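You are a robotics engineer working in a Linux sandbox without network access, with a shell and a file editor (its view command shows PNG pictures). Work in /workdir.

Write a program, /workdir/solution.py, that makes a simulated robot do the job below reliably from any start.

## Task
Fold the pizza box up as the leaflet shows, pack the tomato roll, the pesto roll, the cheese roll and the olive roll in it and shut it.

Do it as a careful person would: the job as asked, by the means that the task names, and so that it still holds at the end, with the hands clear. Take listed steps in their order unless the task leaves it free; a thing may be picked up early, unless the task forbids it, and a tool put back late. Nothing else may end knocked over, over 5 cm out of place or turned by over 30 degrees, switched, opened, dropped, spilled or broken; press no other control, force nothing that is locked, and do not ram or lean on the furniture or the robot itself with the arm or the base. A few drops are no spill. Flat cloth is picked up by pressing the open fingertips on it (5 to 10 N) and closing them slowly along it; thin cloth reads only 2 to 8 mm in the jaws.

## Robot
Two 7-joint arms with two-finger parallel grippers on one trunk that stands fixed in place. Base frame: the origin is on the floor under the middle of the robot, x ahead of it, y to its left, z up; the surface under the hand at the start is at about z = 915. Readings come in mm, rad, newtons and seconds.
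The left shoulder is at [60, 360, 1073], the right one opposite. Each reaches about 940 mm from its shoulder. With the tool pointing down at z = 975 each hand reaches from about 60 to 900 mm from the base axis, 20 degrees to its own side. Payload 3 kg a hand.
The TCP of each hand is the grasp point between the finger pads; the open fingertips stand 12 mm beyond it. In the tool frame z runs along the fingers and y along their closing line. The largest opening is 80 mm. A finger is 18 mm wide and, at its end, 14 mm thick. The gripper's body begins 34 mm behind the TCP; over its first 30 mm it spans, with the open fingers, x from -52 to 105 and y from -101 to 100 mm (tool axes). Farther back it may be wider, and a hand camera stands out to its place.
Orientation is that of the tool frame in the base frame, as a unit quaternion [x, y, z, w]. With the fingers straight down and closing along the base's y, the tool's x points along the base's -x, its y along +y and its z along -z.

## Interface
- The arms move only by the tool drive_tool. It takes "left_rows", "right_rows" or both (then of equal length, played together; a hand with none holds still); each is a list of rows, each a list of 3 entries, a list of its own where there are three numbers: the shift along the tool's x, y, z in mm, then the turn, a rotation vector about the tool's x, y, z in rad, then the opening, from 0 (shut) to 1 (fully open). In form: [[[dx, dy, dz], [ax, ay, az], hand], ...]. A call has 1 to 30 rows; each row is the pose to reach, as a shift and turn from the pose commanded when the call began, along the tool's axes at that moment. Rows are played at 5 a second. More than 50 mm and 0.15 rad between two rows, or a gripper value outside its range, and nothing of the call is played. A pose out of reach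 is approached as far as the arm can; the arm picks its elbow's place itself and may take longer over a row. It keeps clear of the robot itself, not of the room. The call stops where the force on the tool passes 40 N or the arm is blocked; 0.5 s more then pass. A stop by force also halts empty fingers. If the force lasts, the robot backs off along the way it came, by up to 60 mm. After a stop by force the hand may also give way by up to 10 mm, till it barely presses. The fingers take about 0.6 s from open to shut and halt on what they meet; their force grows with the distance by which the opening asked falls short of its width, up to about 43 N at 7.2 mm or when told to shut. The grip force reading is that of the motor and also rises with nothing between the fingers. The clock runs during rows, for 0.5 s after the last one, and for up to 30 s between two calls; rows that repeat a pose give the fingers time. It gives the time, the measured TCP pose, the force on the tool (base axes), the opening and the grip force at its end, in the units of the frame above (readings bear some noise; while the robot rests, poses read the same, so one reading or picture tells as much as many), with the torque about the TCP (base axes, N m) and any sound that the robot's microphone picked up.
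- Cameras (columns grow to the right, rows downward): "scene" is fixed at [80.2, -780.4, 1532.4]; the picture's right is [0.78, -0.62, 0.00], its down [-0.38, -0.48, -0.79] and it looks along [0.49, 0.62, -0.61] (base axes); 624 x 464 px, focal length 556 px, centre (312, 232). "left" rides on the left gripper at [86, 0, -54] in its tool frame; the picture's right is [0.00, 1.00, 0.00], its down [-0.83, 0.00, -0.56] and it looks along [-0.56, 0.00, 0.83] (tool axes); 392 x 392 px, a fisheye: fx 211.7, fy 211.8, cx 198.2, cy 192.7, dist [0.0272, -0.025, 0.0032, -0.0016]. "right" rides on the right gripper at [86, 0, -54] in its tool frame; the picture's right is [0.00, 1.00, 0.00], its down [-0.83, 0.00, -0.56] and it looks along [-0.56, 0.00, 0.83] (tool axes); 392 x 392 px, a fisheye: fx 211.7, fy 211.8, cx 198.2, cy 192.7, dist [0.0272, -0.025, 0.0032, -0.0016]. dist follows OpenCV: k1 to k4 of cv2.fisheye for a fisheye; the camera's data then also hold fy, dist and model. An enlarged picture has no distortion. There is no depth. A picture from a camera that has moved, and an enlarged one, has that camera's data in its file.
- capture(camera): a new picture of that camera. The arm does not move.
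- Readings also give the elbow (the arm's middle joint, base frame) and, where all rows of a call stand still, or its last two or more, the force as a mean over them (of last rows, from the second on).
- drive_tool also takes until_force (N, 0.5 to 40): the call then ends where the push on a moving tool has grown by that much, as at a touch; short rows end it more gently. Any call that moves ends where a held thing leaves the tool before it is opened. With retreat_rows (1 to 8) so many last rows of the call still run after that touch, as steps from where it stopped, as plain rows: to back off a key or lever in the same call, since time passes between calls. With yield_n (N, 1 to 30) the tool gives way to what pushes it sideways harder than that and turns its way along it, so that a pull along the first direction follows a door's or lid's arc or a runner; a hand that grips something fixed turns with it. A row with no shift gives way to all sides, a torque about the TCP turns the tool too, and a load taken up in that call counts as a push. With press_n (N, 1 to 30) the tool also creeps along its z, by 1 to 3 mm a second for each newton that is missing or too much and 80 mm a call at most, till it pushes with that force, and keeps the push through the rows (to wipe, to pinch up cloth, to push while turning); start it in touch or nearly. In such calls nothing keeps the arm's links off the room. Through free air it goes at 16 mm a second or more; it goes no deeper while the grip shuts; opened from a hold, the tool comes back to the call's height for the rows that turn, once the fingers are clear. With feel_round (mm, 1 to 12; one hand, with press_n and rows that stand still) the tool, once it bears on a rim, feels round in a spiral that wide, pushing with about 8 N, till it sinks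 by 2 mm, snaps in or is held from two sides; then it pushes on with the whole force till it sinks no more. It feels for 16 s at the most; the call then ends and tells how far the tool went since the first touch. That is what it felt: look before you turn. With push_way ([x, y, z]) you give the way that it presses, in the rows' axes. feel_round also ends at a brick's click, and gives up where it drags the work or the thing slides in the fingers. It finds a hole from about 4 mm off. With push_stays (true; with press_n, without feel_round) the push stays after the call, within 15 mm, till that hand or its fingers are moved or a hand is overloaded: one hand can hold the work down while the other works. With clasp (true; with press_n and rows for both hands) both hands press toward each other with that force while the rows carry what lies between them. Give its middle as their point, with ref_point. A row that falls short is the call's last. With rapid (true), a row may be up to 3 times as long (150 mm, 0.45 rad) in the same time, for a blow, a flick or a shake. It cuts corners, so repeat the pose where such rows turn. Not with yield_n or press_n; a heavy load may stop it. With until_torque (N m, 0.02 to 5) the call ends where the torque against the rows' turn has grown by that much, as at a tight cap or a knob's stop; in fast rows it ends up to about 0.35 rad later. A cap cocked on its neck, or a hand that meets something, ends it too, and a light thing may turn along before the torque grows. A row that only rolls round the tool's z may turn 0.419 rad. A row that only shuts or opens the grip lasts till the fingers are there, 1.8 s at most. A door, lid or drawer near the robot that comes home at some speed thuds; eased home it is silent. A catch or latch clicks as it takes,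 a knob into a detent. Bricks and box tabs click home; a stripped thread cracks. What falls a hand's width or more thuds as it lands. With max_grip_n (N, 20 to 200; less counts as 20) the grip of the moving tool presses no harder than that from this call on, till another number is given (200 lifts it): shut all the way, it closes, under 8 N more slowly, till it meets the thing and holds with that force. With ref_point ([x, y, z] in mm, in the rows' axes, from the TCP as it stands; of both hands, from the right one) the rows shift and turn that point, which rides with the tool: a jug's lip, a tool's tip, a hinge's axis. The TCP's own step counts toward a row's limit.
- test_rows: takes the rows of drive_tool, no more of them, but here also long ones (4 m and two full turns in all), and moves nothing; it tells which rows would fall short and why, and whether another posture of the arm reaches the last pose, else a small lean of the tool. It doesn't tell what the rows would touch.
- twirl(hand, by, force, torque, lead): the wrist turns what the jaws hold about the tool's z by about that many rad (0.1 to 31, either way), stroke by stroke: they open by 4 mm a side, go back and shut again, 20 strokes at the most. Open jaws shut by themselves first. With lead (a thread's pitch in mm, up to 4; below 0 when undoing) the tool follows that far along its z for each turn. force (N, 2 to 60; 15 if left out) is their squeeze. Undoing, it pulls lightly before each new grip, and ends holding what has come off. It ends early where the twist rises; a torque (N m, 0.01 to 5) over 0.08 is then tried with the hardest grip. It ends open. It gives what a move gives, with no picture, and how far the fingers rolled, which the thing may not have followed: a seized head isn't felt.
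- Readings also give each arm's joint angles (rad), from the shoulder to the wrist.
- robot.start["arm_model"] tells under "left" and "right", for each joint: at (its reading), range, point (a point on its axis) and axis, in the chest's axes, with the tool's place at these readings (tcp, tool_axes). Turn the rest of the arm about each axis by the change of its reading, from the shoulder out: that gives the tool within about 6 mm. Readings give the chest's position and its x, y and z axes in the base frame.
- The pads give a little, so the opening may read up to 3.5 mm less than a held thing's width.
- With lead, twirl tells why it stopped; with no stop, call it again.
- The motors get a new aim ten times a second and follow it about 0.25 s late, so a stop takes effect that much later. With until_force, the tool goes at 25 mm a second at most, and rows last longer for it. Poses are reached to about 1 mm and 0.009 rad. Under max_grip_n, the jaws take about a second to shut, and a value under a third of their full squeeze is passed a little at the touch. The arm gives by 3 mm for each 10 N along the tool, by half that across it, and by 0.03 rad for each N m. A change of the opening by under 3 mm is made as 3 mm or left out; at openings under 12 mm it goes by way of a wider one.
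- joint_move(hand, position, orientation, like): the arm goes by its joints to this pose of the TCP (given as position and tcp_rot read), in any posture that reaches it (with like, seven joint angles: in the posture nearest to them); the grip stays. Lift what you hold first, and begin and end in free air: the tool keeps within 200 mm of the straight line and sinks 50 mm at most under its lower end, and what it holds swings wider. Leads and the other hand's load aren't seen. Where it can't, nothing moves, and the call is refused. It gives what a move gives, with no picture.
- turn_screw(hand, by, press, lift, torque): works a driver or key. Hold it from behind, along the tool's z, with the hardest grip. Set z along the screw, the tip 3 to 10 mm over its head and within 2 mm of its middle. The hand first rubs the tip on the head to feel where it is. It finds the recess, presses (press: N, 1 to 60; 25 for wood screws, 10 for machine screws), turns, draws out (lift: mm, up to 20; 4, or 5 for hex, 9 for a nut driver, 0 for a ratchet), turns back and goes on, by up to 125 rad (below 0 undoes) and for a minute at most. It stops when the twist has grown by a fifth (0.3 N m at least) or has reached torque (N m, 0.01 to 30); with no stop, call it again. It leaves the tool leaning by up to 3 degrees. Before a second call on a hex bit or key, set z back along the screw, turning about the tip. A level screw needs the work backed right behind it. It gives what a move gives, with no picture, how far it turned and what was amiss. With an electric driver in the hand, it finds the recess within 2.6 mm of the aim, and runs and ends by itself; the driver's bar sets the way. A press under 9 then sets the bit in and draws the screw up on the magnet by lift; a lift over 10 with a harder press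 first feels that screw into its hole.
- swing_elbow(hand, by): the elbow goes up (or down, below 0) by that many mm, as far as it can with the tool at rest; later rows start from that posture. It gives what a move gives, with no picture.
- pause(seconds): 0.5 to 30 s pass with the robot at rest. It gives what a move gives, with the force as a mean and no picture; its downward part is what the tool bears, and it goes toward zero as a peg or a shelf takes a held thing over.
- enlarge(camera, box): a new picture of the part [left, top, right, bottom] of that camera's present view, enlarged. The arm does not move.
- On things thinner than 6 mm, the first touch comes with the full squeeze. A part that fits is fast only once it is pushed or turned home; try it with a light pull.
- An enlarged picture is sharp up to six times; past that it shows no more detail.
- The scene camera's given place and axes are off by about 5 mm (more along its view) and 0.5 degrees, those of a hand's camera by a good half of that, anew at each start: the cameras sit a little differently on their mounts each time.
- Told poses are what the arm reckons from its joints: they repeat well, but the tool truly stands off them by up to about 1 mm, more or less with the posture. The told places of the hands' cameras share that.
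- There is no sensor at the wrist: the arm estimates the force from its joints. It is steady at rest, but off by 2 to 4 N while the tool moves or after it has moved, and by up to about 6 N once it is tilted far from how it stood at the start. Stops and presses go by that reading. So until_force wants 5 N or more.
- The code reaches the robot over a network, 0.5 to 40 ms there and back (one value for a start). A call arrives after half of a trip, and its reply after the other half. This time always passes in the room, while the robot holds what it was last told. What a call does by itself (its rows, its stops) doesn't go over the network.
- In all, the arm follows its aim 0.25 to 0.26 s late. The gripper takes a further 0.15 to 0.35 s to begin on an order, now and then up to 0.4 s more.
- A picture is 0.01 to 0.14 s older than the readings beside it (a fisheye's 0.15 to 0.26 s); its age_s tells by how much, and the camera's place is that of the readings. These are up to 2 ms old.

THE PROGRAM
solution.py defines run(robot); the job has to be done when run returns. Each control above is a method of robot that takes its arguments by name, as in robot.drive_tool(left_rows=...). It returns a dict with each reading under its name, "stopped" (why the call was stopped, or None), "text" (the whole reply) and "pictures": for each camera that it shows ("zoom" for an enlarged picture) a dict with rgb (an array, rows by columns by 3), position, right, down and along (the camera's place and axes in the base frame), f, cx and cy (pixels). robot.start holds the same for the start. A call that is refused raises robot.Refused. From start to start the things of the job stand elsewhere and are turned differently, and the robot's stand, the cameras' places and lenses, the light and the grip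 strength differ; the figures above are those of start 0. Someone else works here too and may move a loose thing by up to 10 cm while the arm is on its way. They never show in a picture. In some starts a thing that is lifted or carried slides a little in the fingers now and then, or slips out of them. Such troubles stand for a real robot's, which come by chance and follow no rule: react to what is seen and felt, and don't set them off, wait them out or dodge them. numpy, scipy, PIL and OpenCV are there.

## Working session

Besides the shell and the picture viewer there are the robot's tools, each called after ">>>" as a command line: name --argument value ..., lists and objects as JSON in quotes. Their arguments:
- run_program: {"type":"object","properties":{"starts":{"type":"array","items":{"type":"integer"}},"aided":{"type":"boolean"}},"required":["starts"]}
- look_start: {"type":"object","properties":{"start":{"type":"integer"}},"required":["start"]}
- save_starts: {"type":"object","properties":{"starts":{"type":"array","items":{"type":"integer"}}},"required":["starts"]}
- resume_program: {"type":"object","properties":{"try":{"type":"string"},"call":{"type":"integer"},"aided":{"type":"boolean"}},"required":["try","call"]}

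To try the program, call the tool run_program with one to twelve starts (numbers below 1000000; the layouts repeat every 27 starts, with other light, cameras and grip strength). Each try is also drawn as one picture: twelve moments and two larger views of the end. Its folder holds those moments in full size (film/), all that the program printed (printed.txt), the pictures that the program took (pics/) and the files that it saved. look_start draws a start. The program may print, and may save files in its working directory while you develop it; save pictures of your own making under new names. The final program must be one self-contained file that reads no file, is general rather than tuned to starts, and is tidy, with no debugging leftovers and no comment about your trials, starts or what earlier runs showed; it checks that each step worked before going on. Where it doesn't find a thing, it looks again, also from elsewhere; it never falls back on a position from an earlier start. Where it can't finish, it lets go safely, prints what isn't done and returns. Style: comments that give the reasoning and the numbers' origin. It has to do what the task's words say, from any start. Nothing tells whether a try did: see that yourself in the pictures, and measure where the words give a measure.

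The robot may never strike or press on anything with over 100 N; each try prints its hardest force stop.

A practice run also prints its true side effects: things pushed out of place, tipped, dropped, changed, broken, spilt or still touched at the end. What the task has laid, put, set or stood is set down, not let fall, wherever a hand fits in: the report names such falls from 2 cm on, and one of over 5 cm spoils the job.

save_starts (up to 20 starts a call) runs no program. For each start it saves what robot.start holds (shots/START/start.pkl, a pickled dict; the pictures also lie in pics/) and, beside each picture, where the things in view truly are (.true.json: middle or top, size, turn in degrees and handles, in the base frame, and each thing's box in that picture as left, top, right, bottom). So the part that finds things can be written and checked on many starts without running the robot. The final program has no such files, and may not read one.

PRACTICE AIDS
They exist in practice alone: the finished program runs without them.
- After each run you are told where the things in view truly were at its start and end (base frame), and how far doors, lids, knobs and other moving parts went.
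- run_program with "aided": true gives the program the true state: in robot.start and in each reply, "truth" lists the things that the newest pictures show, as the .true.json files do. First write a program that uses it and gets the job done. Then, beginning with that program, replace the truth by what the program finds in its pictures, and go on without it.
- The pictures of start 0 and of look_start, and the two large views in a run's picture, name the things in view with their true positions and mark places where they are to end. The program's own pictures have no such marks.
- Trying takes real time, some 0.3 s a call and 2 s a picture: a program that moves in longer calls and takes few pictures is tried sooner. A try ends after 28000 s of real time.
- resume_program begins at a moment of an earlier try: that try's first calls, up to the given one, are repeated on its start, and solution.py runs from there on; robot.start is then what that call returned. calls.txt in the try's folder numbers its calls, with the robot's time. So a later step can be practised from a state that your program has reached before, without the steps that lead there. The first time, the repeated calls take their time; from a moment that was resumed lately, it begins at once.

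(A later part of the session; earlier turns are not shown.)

View /workdir/pics/s.png

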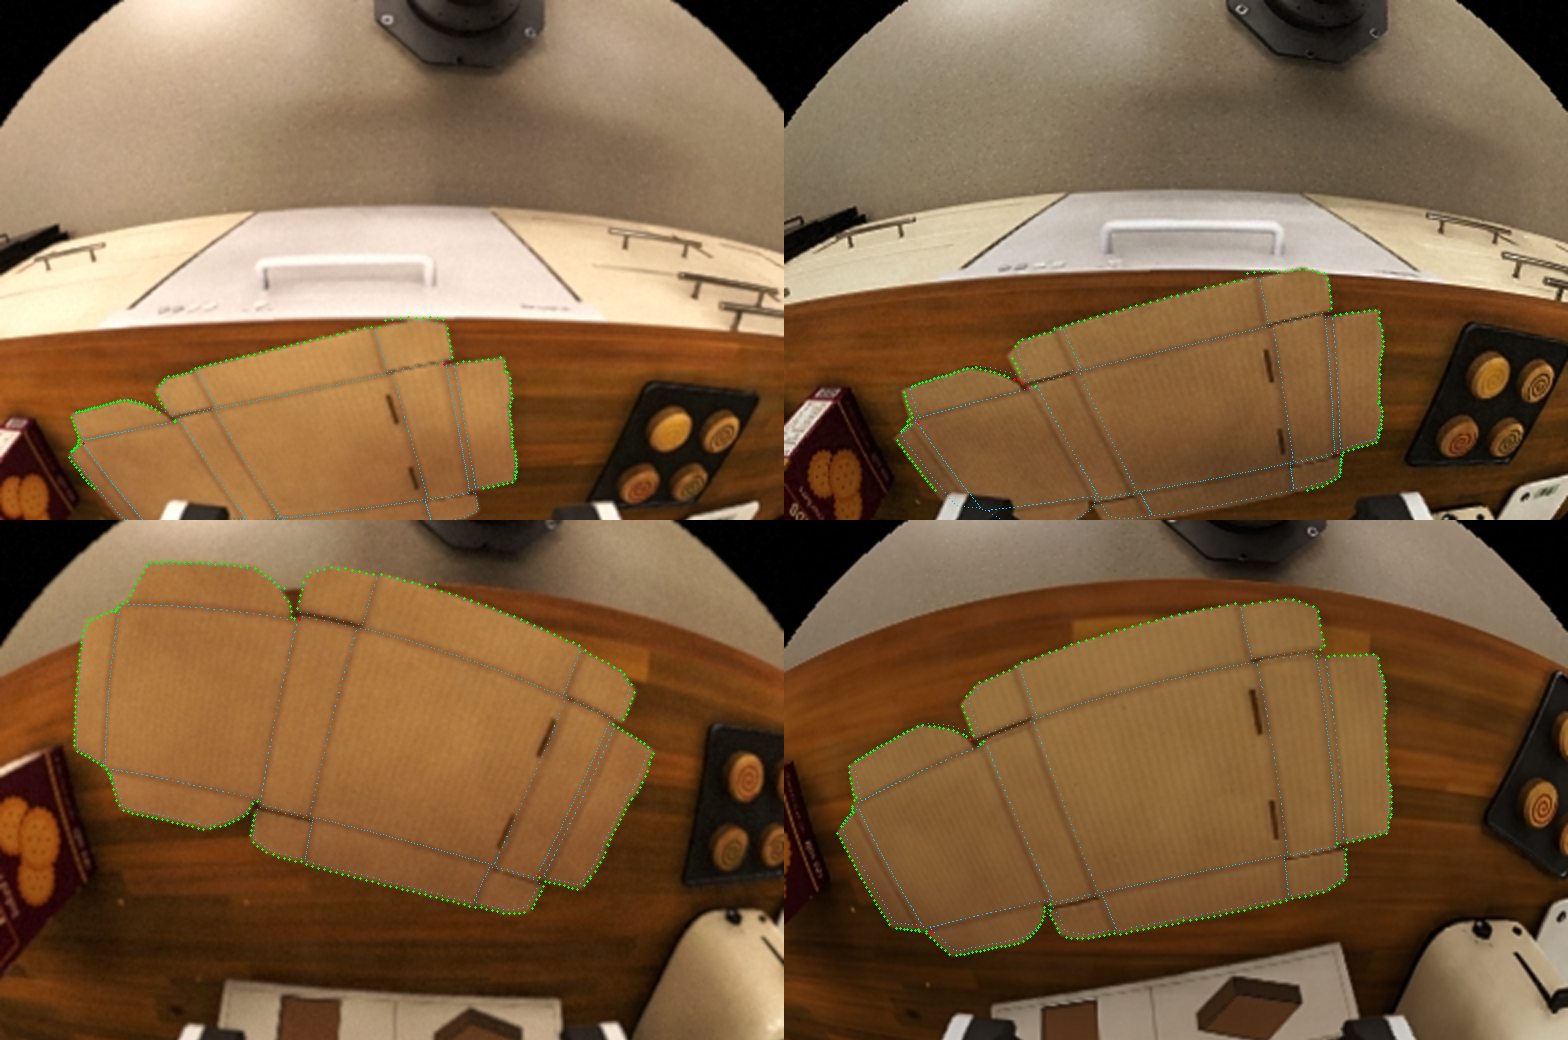

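```bash
cd /workdir && wc -l src/* dev/*.py && cat src/a_model.py
```

```text
   150 src/a_model.py
   195 src/b_vision.py
    62 src/c_things.py
   121 src/d_arms.py
   760 src/e_job.py
    10 dev/cd.py
    15 dev/col.py
    85 dev/dbg.py
    17 dev/dry.py
    31 dev/dry2.py
    19 dev/e1.py
    30 dev/e10.py
    36 dev/e11.py
    40 dev/e12.py
    20 dev/e13.py
    29 dev/e14.py
    22 dev/e15.py
     3 dev/e16.py
     4 dev/e17.py
     9 dev/e18.py
     7 dev/e19.py
    35 dev/e2.py
     5 dev/e20.py
     6 dev/e21.py
     8 dev/e21d.py
     4 dev/e22.py
    15 dev/e23.py
    18 dev/e24.py
    21 dev/e3.py
    18 dev/e4.py
    30 dev/e5.py
    33 dev/e6.py
    23 dev/e7.py
    24 dev/e8.py
    28 dev/e9.py
     9 dev/ed.py
    79 dev/fake.py
    78 dev/lib0.py
    13 dev/mk.py
    21 dev/rect.py
   109 dev/s2.py
   106 dev/s3.py
    16 dev/sheet.py
   113 dev/steps.py
    13 dev/t1.py
    15 dev/t2.py
    11 dev/t3.py
    14 dev/tv.py
  2530 total
"""Fold a pizza box up from its flat blank, pack four rolls in it and shut it.

Folded card springs back to a little over half of the angle it was bent to, so every
panel is bent well past its final angle.  One hand holds the box while the other folds.

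All poses are written in the box's frame, in mm and degrees: the origin is on the counter
under the middle of the base, u points to the side nearer the robot, v points to the lid
(the robot's right) and z points up.  The hand cameras tell where that frame is.
"""
from typing import NamedTuple

import cv2
import numpy as np
from scipy.optimize import least_squares, linear_sum_assignment
from scipy.spatial.transform import Rotation


class Trouble(Exception):
    """A step has not worked; the text tells what was seen or felt."""


# ------------------------------------------------------------------------------ geometry

TABLE = 915.0    # height of the counter, from the task
X, Y, Z = np.eye(3)


def turn(axis, degrees):
    return Rotation.from_rotvec(np.radians(degrees) * np.asarray(axis, float)).as_matrix()


def ray(degrees):
    """Unit vector of a plane, at an angle to its first axis."""
    return np.array([np.cos(np.radians(degrees)), np.sin(np.radians(degrees))])


def unit(vectors):
    return vectors / np.maximum(np.linalg.norm(vectors, axis=-1, keepdims=True), 1e-9)


def wrap(degrees):
    return (degrees + 180) % 360 - 180


def span(first, last, step):
    """Even steps of at most `step` from first to last, both included."""
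    return np.linspace(first, last, int(np.ceil(abs(last - first) / step - 1e-9)) + 1)


class Frame(NamedTuple):
    """A place and a heading on the counter, in the robot's base frame."""
    x: float
    y: float
    yaw: float

    @property
    def axes(self):
        return turn(Z, self.yaw)

    def to_room(self, points):
        return np.asarray(points, float) @ self.axes.T + [self.x, self.y, TABLE]

    def from_room(self, points):
        return (np.asarray(points, float) - [self.x, self.y, TABLE]) @ self.axes

    def moved(self, u, v, yaw=0.0):
        return Frame(*self.to_room([u, v, 0])[:2], self.yaw + yaw)


# ------------------------------------------------------------------------------- the box
# Sizes are those of the die-cut blank, measured in rectified pictures to about 0.5 mm.

MID = 1.5        # half the card's thickness: the creases hinge at this height
SIDE = 86.5      # u of the side creases
END = 91.5       # v of the back crease, -v of the front crease
EAR = 88.0       # v of the ears' creases
WALL = 48.0      # from crease to crease up the front and back walls
WALL_TOP = 7.0   # the strip between the front wall and the inner wall
INNER = 47.5     # the inner wall, with its tabs
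LID = 173.0      # from the lid's crease to the flap's
WING = 81.5      # u of the wings' creases
FLAP = 39.0      # depth of the flap and the wings
LID_ROOT = END + WALL
LID_END = LID_ROOT + LID
NEAR, FAR, BACK, FRONT = 1, -1, 1, -1    # signs of u and v


def cut_panels():
    """name: (parent, way out from the crease, the crease's distance that way, outline)."""
    def strip(*half):
        return [*half, *[(-u, v) for u, v in half[::-1]]]

    top, inner, foot = -LID_ROOT - np.cumsum([0, WALL_TOP, INNER])
    panels = {
        "base": (None, X, 0, strip((SIDE, -END), (SIDE, END))),
        "front": ("base", -Y, END, strip((87, -END), (87, top))),
        "top": ("front", -Y, -top, strip((84, top), (84, inner))),
        "inner": ("top", -Y, -inner, strip((82.5, inner), (80, foot + 2.5), (64, foot + 2.5),
                                           (61, foot), (32, foot), (29, foot + 2.5))),
        "back": ("base", Y, END, strip((86, END), (86, LID_ROOT))),
        "lid": ("back", Y, LID_ROOT, strip((WING, LID_ROOT), (WING, LID_END))),
        "flap": ("lid", Y, LID_END, strip((77, LID_END), (65, LID_END + FLAP))),
    }
    wing = [(145, 0), (147, 9), (153, 17), (162, 24), (175, 32), (190, 39), (290, 39), (305, 0)]
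    for s in NEAR, FAR:
        side = [(SIDE, -EAR), (134, -EAR), (134, EAR), (SIDE, EAR)]
        panels["side", s] = ("base", s * X, SIDE, [(s * u, v) for u, v in side])
        panels["wing", s] = ("lid", s * X, WING, [(s * (WING + h), v) for v, h in wing])
        for t, end in (BACK, 142), (FRONT, 146):
            ear = [(89, EAR), (89, end), (122.5, end), (132.5, end - 20), (132.5, EAR)]
            panels["ear", s, t] = (("side", s), t * Y, EAR, [(s * u, t * v) for u, v in ear])
    return panels


PANELS = cut_panels()


def rim_of(outline, pitch=6.0):
    """Points round an outline in the card's middle plane, with the outline's direction."""
    corners = np.c_[outline, np.full(len(outline), MID)]
    points, along = [], []
    for a, b in zip(corners, np.roll(corners, -1, 0)):
        count = max(1, round(np.linalg.norm(b - a) / pitch))
        points += [a + (b - a) * (i + 0.5) / count for i in range(count)]
        along += [unit(b - a)] * count
    return np.array(points), np.array(along)


RIMS = {name: rim_of(panel[3]) for name, panel in PANELS.items()}


def folded(angles):
    """Turn and shift that take each panel from the flat blank to these crease angles."""
    places = {None: (np.eye(3), np.zeros(3))}
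    for name, (parent, out, distance, _) in PANELS.items():
        axes, shift = places[parent]
        fold, hinge = turn(np.cross(out, Z), angles.get(name, 0)), out * distance + MID * Z
        places[name] = (axes @ fold, shift + axes @ (hinge - fold @ hinge))
    del places[None]
    return places


def rim_points(angles):
    """All rim points of the folded box, the rims' directions and the panels' normals."""
    parts = [(RIMS[name][0] @ axes.T + shift, RIMS[name][1] @ axes.T,
              np.tile(axes[:, 2], (len(RIMS[name][0]), 1)))
             for name, (axes, shift) in folded(angles).items()]
    return [np.vstack(column) for column in zip(*parts)]
```

```bash
cd /workdir && cat src/b_vision.py
```

```text
# -------------------------------------------------------------------------------- vision
# Hue is (log G/R, log B/G), counted from that of the gripper's white body, which is in every
# hand picture.  It hardly changes with the light: card reads (-0.3, -0.52) and the wooden counter
# (-0.5, -1.05).  Only in deep shade, where card is lit by other card, its hue is deeper.

CARD_HUE, SHADE_HUE, HUE_SPREAD = (-0.30, -0.52), (-0.10, -0.18), (0.14, 0.16)
MOUNT_ERROR = np.array([2, 2, 2, 0.25, 0.25, 0.25])    # mm and degrees, from the task


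class Camera(NamedTuple):
    white: np.ndarray    # the colour that it gives the gripper's body in the start's free light
    mount: np.ndarray    # shift and turn by which it sits off its told place, in its own axes

    @classmethod
    def of(cls, picture):
        return cls(np.median(picture["rgb"][365:385, 170:230].reshape(-1, 3), axis=0), np.zeros(6))


class View:
    """A picture of a hand camera."""

    def __init__(self, picture, camera):
        self.lens, (self.white, self.mount) = picture, camera
        self.rgb = picture["rgb"].astype(np.float32)
        self.told_axes = np.column_stack([picture[k] for k in ("right", "down", "along")])

    def place(self, mount=None):
        mount = self.mount if mount is None else mount
        return (self.lens["position"] + self.told_axes @ mount[:3],
                self.told_axes @ turn(mount[3:], 1))

    def project(self, points, mount=None):
        position, axes = self.place(mount)
        seen = (points - position) @ axes
        off_axis = np.minimum(np.arctan2(np.hypot(seen[..., 0], seen[..., 1]), seen[..., 2]), 1.6)
        radius = off_axis * np.polyval([*self.lens["dist"][::-1], 1], off_axis ** 2)
        return (unit(seen[..., :2]) * radius[..., None] * [self.lens["f"], self.lens["fy"]]
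                + [self.lens["cx"], self.lens["cy"]])

    def shows(self, pixels):
        """Whether pixels are inside the lens's circle and above the fingers."""
        x, y = pixels[..., 0], pixels[..., 1]
        inside = np.hypot(x - self.lens["cx"], y - self.lens["cy"]) < 212
        return inside & (x > 6) & (x < 385) & (y > 6) & (y < 243)

    def colour(self, pixels):
        grid = pixels.reshape(len(pixels), -1, 2).astype(np.float32)
        return cv2.remap(self.rgb, grid, None, cv2.INTER_LINEAR).reshape(*pixels.shape[:-1], 3)

    def hue(self, rgb):
        return np.diff(np.log(rgb + 2) - np.log(self.white + 2), axis=-1)

    def cardness(self, rgb):
        shade = np.interp(rgb[..., :1] / self.white[0], [0.2, 0.35], [1, 0])
        off = (self.hue(rgb) - CARD_HUE - shade * SHADE_HUE) / HUE_SPREAD
        return np.exp(-0.5 * (off ** 2).sum(-1))

    def from_above(self, frame, us, vs, z):
        """The level plane at height z, resampled on a grid: colours, and where it is seen."""
        grid = np.stack([*np.meshgrid(us, vs, indexing="ij"), np.full((len(us), len(vs)), z)], -1)
        pixels = self.project(frame.to_room(grid))
        return self.colour(pixels), self.shows(pixels)


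def shadow_of(pixels, shape):
    """Mask of what the box covers, from its rim points' pixels."""
    mask = np.zeros(shape, np.uint8)
    ends = np.cumsum([len(rim[0]) for rim in RIMS.values()])[:-1]
    for outline in np.split(np.round(pixels * 8).astype(np.int32), ends):
        cv2.fillPoly(mask, [outline], 1, shift=3)
    return mask


class Contour:
    """The box's outer contour as a view should show it, matched to the edges it does show."""

    def __init__(self, view, frame, angles, search):
        points, along, normal = rim_points(angles)
        pixels = view.project(frame.to_room(points))
        tangent = unit(view.project(frame.to_room(points + along)) - pixels)
        out = tangent[:, ::-1] * [1, -1]
        mask = shadow_of(pixels, view.rgb.shape[:2])

        def covered(where):
            x, y = np.clip(np.round(where).astype(int), 0, len(mask) - 1).T
            return mask[y, x].astype(int)

        outward = covered(pixels - 3 * out) - covered(pixels + 3 * out)
        self.index = np.flatnonzero((outward != 0) & view.shows(pixels))
        self.view, self.out = view, (out * outward[:, None])[self.index]
        # Of the card's two faces, the one that stands farther out makes the contour.
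        bulge = (view.project(frame.to_room(points + normal)) - pixels)[self.index]
        self.face = MID * np.sign((bulge * self.out).sum(1))[:, None]
        self.edge = self.pixels(frame, points, normal)
        self.clear = np.zeros(len(self.index), bool)
        if len(self.index):
            self.match(tangent[self.index], search)

    def pixels(self, frame, points, normal, mount=None):
        on_face = points[self.index] + self.face * normal[self.index]
        return self.view.project(frame.to_room(on_face), mount)

    def match(self, tangent, search):
        """Across the contour, take the steepest change that has card inside and none outside."""
        steps = np.arange(-search - 3, search + 3.1, 0.5)
        lines = self.edge[:, None] + steps[:, None] * self.out[:, None]
        rgb = np.mean([self.view.colour(lines + k * tangent[:, None]) for k in span(-2, 2, 1)], 0)
        card = self.view.cardness((rgb[:, :-2] + rgb[:, 1:-1] + rgb[:, 2:]) / 3)
        contrast = np.clip(card[:, :-10] - card[:, 10:], 0, 1)
        slope = np.linalg.norm(np.sqrt(rgb[:, 7:-5]) - np.sqrt(rgb[:, 5:-7]), axis=-1)
        score = contrast * slope
        best = np.clip(score.argmax(1), 1, score.shape[1] - 2)
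        rows = np.arange(len(best))[:, None]
        near = best[:, None] + [-1, 0, 1]
        weight = score[rows, near] ** 2 + 1e-9
        self.edge = self.edge + self.out * ((steps[6:-6][near] * weight).sum(1)
                                            / weight.sum(1))[:, None]
        self.clear = contrast[rows[:, 0], best] > 0.3

    def misses(self, frame, points, normal, mount=None):
        """Pixels by which the model stands off the clear edges."""
        off = self.pixels(frame, points, normal, mount) - self.edge
        return (off * self.out).sum(1)[self.clear]


class Fit(NamedTuple):
    frame: Frame
    angles: dict
    mount: np.ndarray
    share: float    # how much of the expected contour was found in its place
    doubt: float    # mm by which the base's corners might be off, for a pixel of noise


def fit_box(views, frame, angles, free=(), calibrate=False):
    """Fit the box's place to its contour in some views of one camera; with it the angles of
    the `free` creases, and the camera's mount if the views allow to `calibrate`."""
    def unpack(p):
        bent = {**angles, **dict(zip(free, p[3:]))}
        return Frame(*p[:3]), bent, p[-6:] if calibrate else views[0].mount

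    def misses(p, contours):
        place, bent, mount = unpack(p)
        points, _, normal = rim_points(bent)
        return np.concatenate([c.misses(place, points, normal, mount) for c in contours])

    def cost(p, contours):
        return np.r_[misses(p, contours), (p - start) / leeway]

    # The leeway only keeps what the views don't show from drifting.
    start = np.r_[frame, [angles.get(name, 0) for name in free], np.zeros(6 * calibrate)]
    leeway = np.r_[20, 20, 10, np.full(len(free), 20), MOUNT_ERROR[:6 * calibrate]]
    p = start
    for search in 12, 6, 3, 3:
        place, bent, mount = unpack(p)
        contours = [Contour(View(v.lens, (v.white, mount)), place, bent, search) for v in views]
        result = least_squares(cost, p, args=(contours,), loss="cauchy", f_scale=search / 4,
                               x_scale=leeway, max_nfev=8)
        p = result.x
    found = np.sum(np.abs(misses(p, contours)) < 1.5)
    spread = np.diag(np.linalg.inv(result.jac.T @ result.jac + np.diag(leeway ** -2.0)))
    doubt = np.sqrt(spread[:3] @ [1, 1, np.radians(END) ** 2])
    return Fit(*unpack(p), found / max(1, sum(len(c.index) for c in contours)), doubt)


def search_box(view, frame, angles, reach, yaws):
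    """Coarse place of the box within `reach` of a guess: where its shape, laid on the counter
    as this view would see it, has card just inside its border and none just outside."""
    cell, half = 4.0, 400
    grid = np.arange(-half - reach, half + reach + 1, cell)
    rgb, seen = view.from_above(frame, grid, grid, 2 * MID)
    card = cv2.medianBlur(view.cardness(rgb).astype(np.float32), 3)
    evidence = ((card - 0.4) * seen).astype(np.float32)
    eye = frame.from_room(view.place()[0])
    best = (-np.inf, frame)
    for yaw in yaws:
        points = rim_points(angles)[0] @ turn(Z, yaw).T
        flat = eye + (points - eye) * ((eye[2] - 2 * MID) / np.maximum(eye[2] - points[:, 2:], 20))
        size = int(2 * half / cell) + 1
        mask = shadow_of((flat[:, 1::-1] + half) / cell, (size, size)).astype(np.float32)
        score = cv2.matchTemplate(evidence, mask - cv2.blur(mask, (11, 11)), cv2.TM_CCORR)
        _, peak, _, (column, row) = cv2.minMaxLoc(score)
        if peak > best[0]:
            best = (peak, frame.moved(row * cell - reach, column * cell - reach, yaw))
    return best[1]


def gauge_crease(view, frame, angles, name, candidates):
    """The angle of one crease at which the box's shape covers the most card and the least else.
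    Of angles that do about equally well, as when the panel stands in front of other card, it is
    the one nearest to that expected."""
    pixels = np.stack(np.meshgrid(*map(np.arange, view.rgb.shape[1::-1])), -1)
    evidence = np.minimum(view.cardness(cv2.blur(view.rgb, (3, 3))) / 0.35 - 1, 1) * view.shows(pixels)
    outlines = [view.project(frame.to_room(rim_points({**angles, name: a})[0])) for a in candidates]
    scores = np.array([(evidence * shadow_of(o, evidence.shape)).sum() for o in outlines])
    return min(candidates[scores > scores.max() - 40], key=lambda a: abs(a - angles[name]))
```

```bash
cd /workdir && cat src/c_things.py src/d_arms.py
```

```text
def find_counter(view, around):
    """The counter's front edge near a place, as a frame on it whose u points out over the
    drop; None unless it shows along 25 cm.  Wood has little blue; floor and doors are grey."""
    cell, best = 2.0, (125, None)
    us, vs = np.arange(-150, 420, cell), np.arange(-450, 450, cell)
    for yaw in span(172, 188, 0.5):
        line = Frame(around.x, around.y, yaw)
        rgb, seen = view.from_above(line, us, vs, 0.0)
        grey = np.clip((view.hue(rgb)[..., 1] + 0.8) / 0.5, 0, 1)
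        rise = ((grey[4:] - grey[:-4]) * (seen[4:] & seen[:-4])).sum(1)
        rise = np.convolve(rise, [0.25, 0.5, 0.25], "same")
        if rise.max() > best[0]:
            best = (rise.max(), line.moved(us[rise.argmax() + 2], 0))
    return best[1]


def free_run(view, counter, start, way):
    """How far along the counter's edge, from v = start, the 23 cm behind that edge are bare
    wood: the v of the first thing in the way, or of the end of what the view shows."""
    vs = start + way * np.arange(0, 260, 4.0)
    rgb, seen = view.from_above(counter, np.arange(-230, -14, 4.0), vs, 0.0)
    foreign = (view.hue(cv2.blur(rgb, (3, 3)))[..., 1] > -0.42) & seen
    blocked = cv2.erode(foreign.astype(np.uint8), np.ones((3, 3))).any(0) | (seen.mean(0) < 0.5)
    return vs[blocked.argmax() if blocked.any() else -1] - 4 * way


# Hue of each roll's top, filling and dough together, in the order that the task lists them.
FILLINGS = {"tomato": (-0.52, -0.80), "pesto": (-0.30, -0.87),
            "cheese": (-0.36, -1.13), "olive": (-0.38, -0.78)}


class Roll(NamedTuple):
    place: np.ndarray    # x, y in the robot's base frame
    hue: np.ndarray


def find_rolls(view, around, reach):
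    """The rolls within `reach` of a place (x, y), the plainest first.  A roll is a disc of
    52 mm whose dough is both brighter and more orange than tin, wood or card all round it."""
    grid = np.arange(-reach - 34, reach + 35.0)
    rgb, seen = view.from_above(Frame(*around[:2], 0), grid, grid, 21.0)    # its shoulder's height
    dough = 2 * np.log(rgb[..., 0] + 8) - np.log(rgb[..., 2] + 8)
    x, y = np.mgrid[-34:35, -34:35]
    radius, sector = np.hypot(x, y), np.floor(np.arctan2(y, x) / (np.pi / 4)) % 8

    def mean(image, region):
        return cv2.filter2D(image.astype(np.float32), -1, (region / region.sum()).astype(np.float32))

    inside, outside = (radius > 17) & (radius < 25), (radius > 27) & (radius < 33)
    steps = np.sort([mean(dough, inside & (sector == k)) - mean(dough, outside & (sector == k))
                     for k in range(8)], axis=0)
    hue = view.hue(mean(rgb, radius < 18))
    odd = np.min([np.linalg.norm(hue - known, axis=-1) for known in FILLINGS.values()], axis=0)
    contrast = steps.mean(0) * (steps[1] > 0.15) * (odd < 0.17) * (mean(seen, radius < 27) > 0.97)
    rolls = []
    while contrast.max() > 0.7:
        i, j = np.unravel_index(contrast.argmax(), contrast.shape)
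        rolls.append(Roll(np.array(around[:2]) + [grid[i], grid[j]], hue[i, j]))
        contrast[np.hypot(*np.meshgrid(grid - grid[i], grid - grid[j], indexing="ij")) < 44] = 0
    return rolls


# ---------------------------------------------------------------------------------- arms

BEYOND = 12.0    # the fingertips end this far beyond the TCP
FINGER = 15.0    # a fingertip's thickness, pad and backing
HALF = 9.0       # half a fingertip's width
OPEN = 80.0
SHOULDERS = {"left": np.array([60, 360, 1073]), "right": np.array([60, -360, 1073])}
CAMERA = np.array([86, 0, -54 - BEYOND])    # from the fingertips, in the tool's axes
# The wrist's centre lies 207 mm behind the TCP and 88 mm off the tool's axis (arm model).  The
# elbow is straight when it is 717 mm from the shoulder and folded shut at 200 mm.
STRETCH = (228, 700)
# The robot's words for two stops: at a touch, and where jaws that held something close further.
TOUCHED, GAVE_WAY = "as much as was asked", "held thing left the tool"


class Pose(NamedTuple):
    """A hand's pose: the point between its fingertips' ends, its axes and its opening in mm."""
    tip: np.ndarray
    axes: np.ndarray
    gap: float

    def shifted(self, u=0.0, v=0.0, z=0.0):
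        return self._replace(tip=np.add(self.tip, [u, v, z]))

    def opened(self, gap):
        return self._replace(gap=gap)

    def turned(self, axis, degrees, about):
        rotation = turn(axis, degrees)
        return Pose(about + rotation @ np.subtract(self.tip, about), rotation @ self.axes, self.gap)


def down(heading=0.0):
    """Fingers straight down.  At heading 0 they close along v, with the camera on the u side."""
    return turn(Z, heading) @ np.diag([1.0, -1.0, -1.0])


def stretch(hand, frame, pose):
    """Distance from the shoulder to the wrist's centre."""
    along = frame.axes @ pose.axes[:, 2]
    to_shoulder = SHOULDERS[hand] - frame.to_room(pose.tip) + (207 + BEYOND) * along
    axial = to_shoulder @ along
    return np.hypot(axial, np.linalg.norm(to_shoulder - axial * along) - 88)


def strain(hand, frame, poses):
    """By how many mm the worst of these poses is too far from the shoulder, or too near."""
    reaches = [stretch(hand, frame, pose) for pose in poses]
    return max([0] + [max(STRETCH[0] - reach, reach - STRETCH[1]) for reach in reaches])


class Arms:
    """Plays lists of poses, given in some frame, as the relative rows that drive_tool takes."""

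    def __init__(self, robot):
        self.robot, self.reading, self.aim = robot, robot.start, {}
        for hand in SHOULDERS:
            self.aim[hand] = self.measured(hand, min(OPEN, self.width(hand)))

    def width(self, hand):
        return self.reading[hand + "_gripper_width"]

    def measured(self, hand, gap):
        axes = Rotation.from_quat(self.reading[hand + "_tcp_rot"]).as_matrix()
        return Pose(self.reading[hand + "_position"] + BEYOND * axes[:, 2], axes, gap)

    def settle(self, hand):
        """A press shifts the robot's own aim; with the hand at rest in free air that shows."""
        tip = self.measured(hand, 0).tip
        if np.linalg.norm(tip - self.aim[hand].tip) > 2:    # poses are reached to about 1 mm
            self.aim[hand] = self.aim[hand]._replace(tip=tip)

    def pose(self, hand, frame):
        tip, axes, gap = self.aim[hand]
        return Pose(frame.from_room(tip), frame.axes.T @ axes, gap)

    def path(self, hand, frame, poses, step, swing):
        """Poses in the room, at most `step` mm and `swing` rad apart."""
        path = [self.aim[hand]]
        for pose in poses:
            start, end = path[-1], Pose(frame.to_room(pose.tip), frame.axes @ pose.axes, pose.gap)
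            rotation = Rotation.from_matrix(start.axes.T @ end.axes).as_rotvec()
            rows = max(np.linalg.norm(end.tip - start.tip) / step, np.linalg.norm(rotation) / swing)
            for part in span(0, 1, 1 / max(1, rows))[1:]:
                axes = start.axes @ Rotation.from_rotvec(part * rotation).as_matrix()
                path.append(Pose(start.tip + part * (end.tip - start.tip), axes, end.gap))
        return path[1:]

    def row(self, hand, pose):
        tip, axes, _ = self.aim[hand]
        shift = pose.tip - tip - BEYOND * (pose.axes[:, 2] - axes[:, 2])
        return [(axes.T @ shift).tolist(),
                Rotation.from_matrix(axes.T @ pose.axes).as_rotvec().tolist(),
                float(np.clip(pose.gap / OPEN, 0, 1))]

    def move(self, frame, step=40, swing=0.13, hold=0, may_stop=None, **orders):
        """Take the `left` and `right` hands through their poses, then rest for `hold` rows.
        Other orders go to drive_tool.  Returns whether it stopped for the reason `may_stop`;
        any other stop is trouble."""
        paths = {hand: self.path(hand, frame, orders.pop(hand), step, swing)
                 for hand in SHOULDERS if hand in orders}
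        length = max(map(len, paths.values())) + hold
        for first in range(0, length, 30):
            rows = range(first, min(first + 30, length))
            parts = {hand: [path[min(i, len(path) - 1)] for i in rows]
                     for hand, path in paths.items()}
            self.reading = self.robot.drive_tool(
                **{hand + "_rows": [self.row(hand, pose) for pose in part]
                   for hand, part in parts.items()}, **orders)
            self.aim.update({hand: part[-1] for hand, part in parts.items()})
            stop = self.reading["stopped"]
            if not stop and "out of reach" in self.reading["text"]:
                stop = "a pose was out of reach"
            if stop:
                self.aim = {hand: self.measured(hand, aim.gap) for hand, aim in self.aim.items()}
                if may_stop and may_stop in stop:
                    return True
                raise Trouble(stop)
        return False
```

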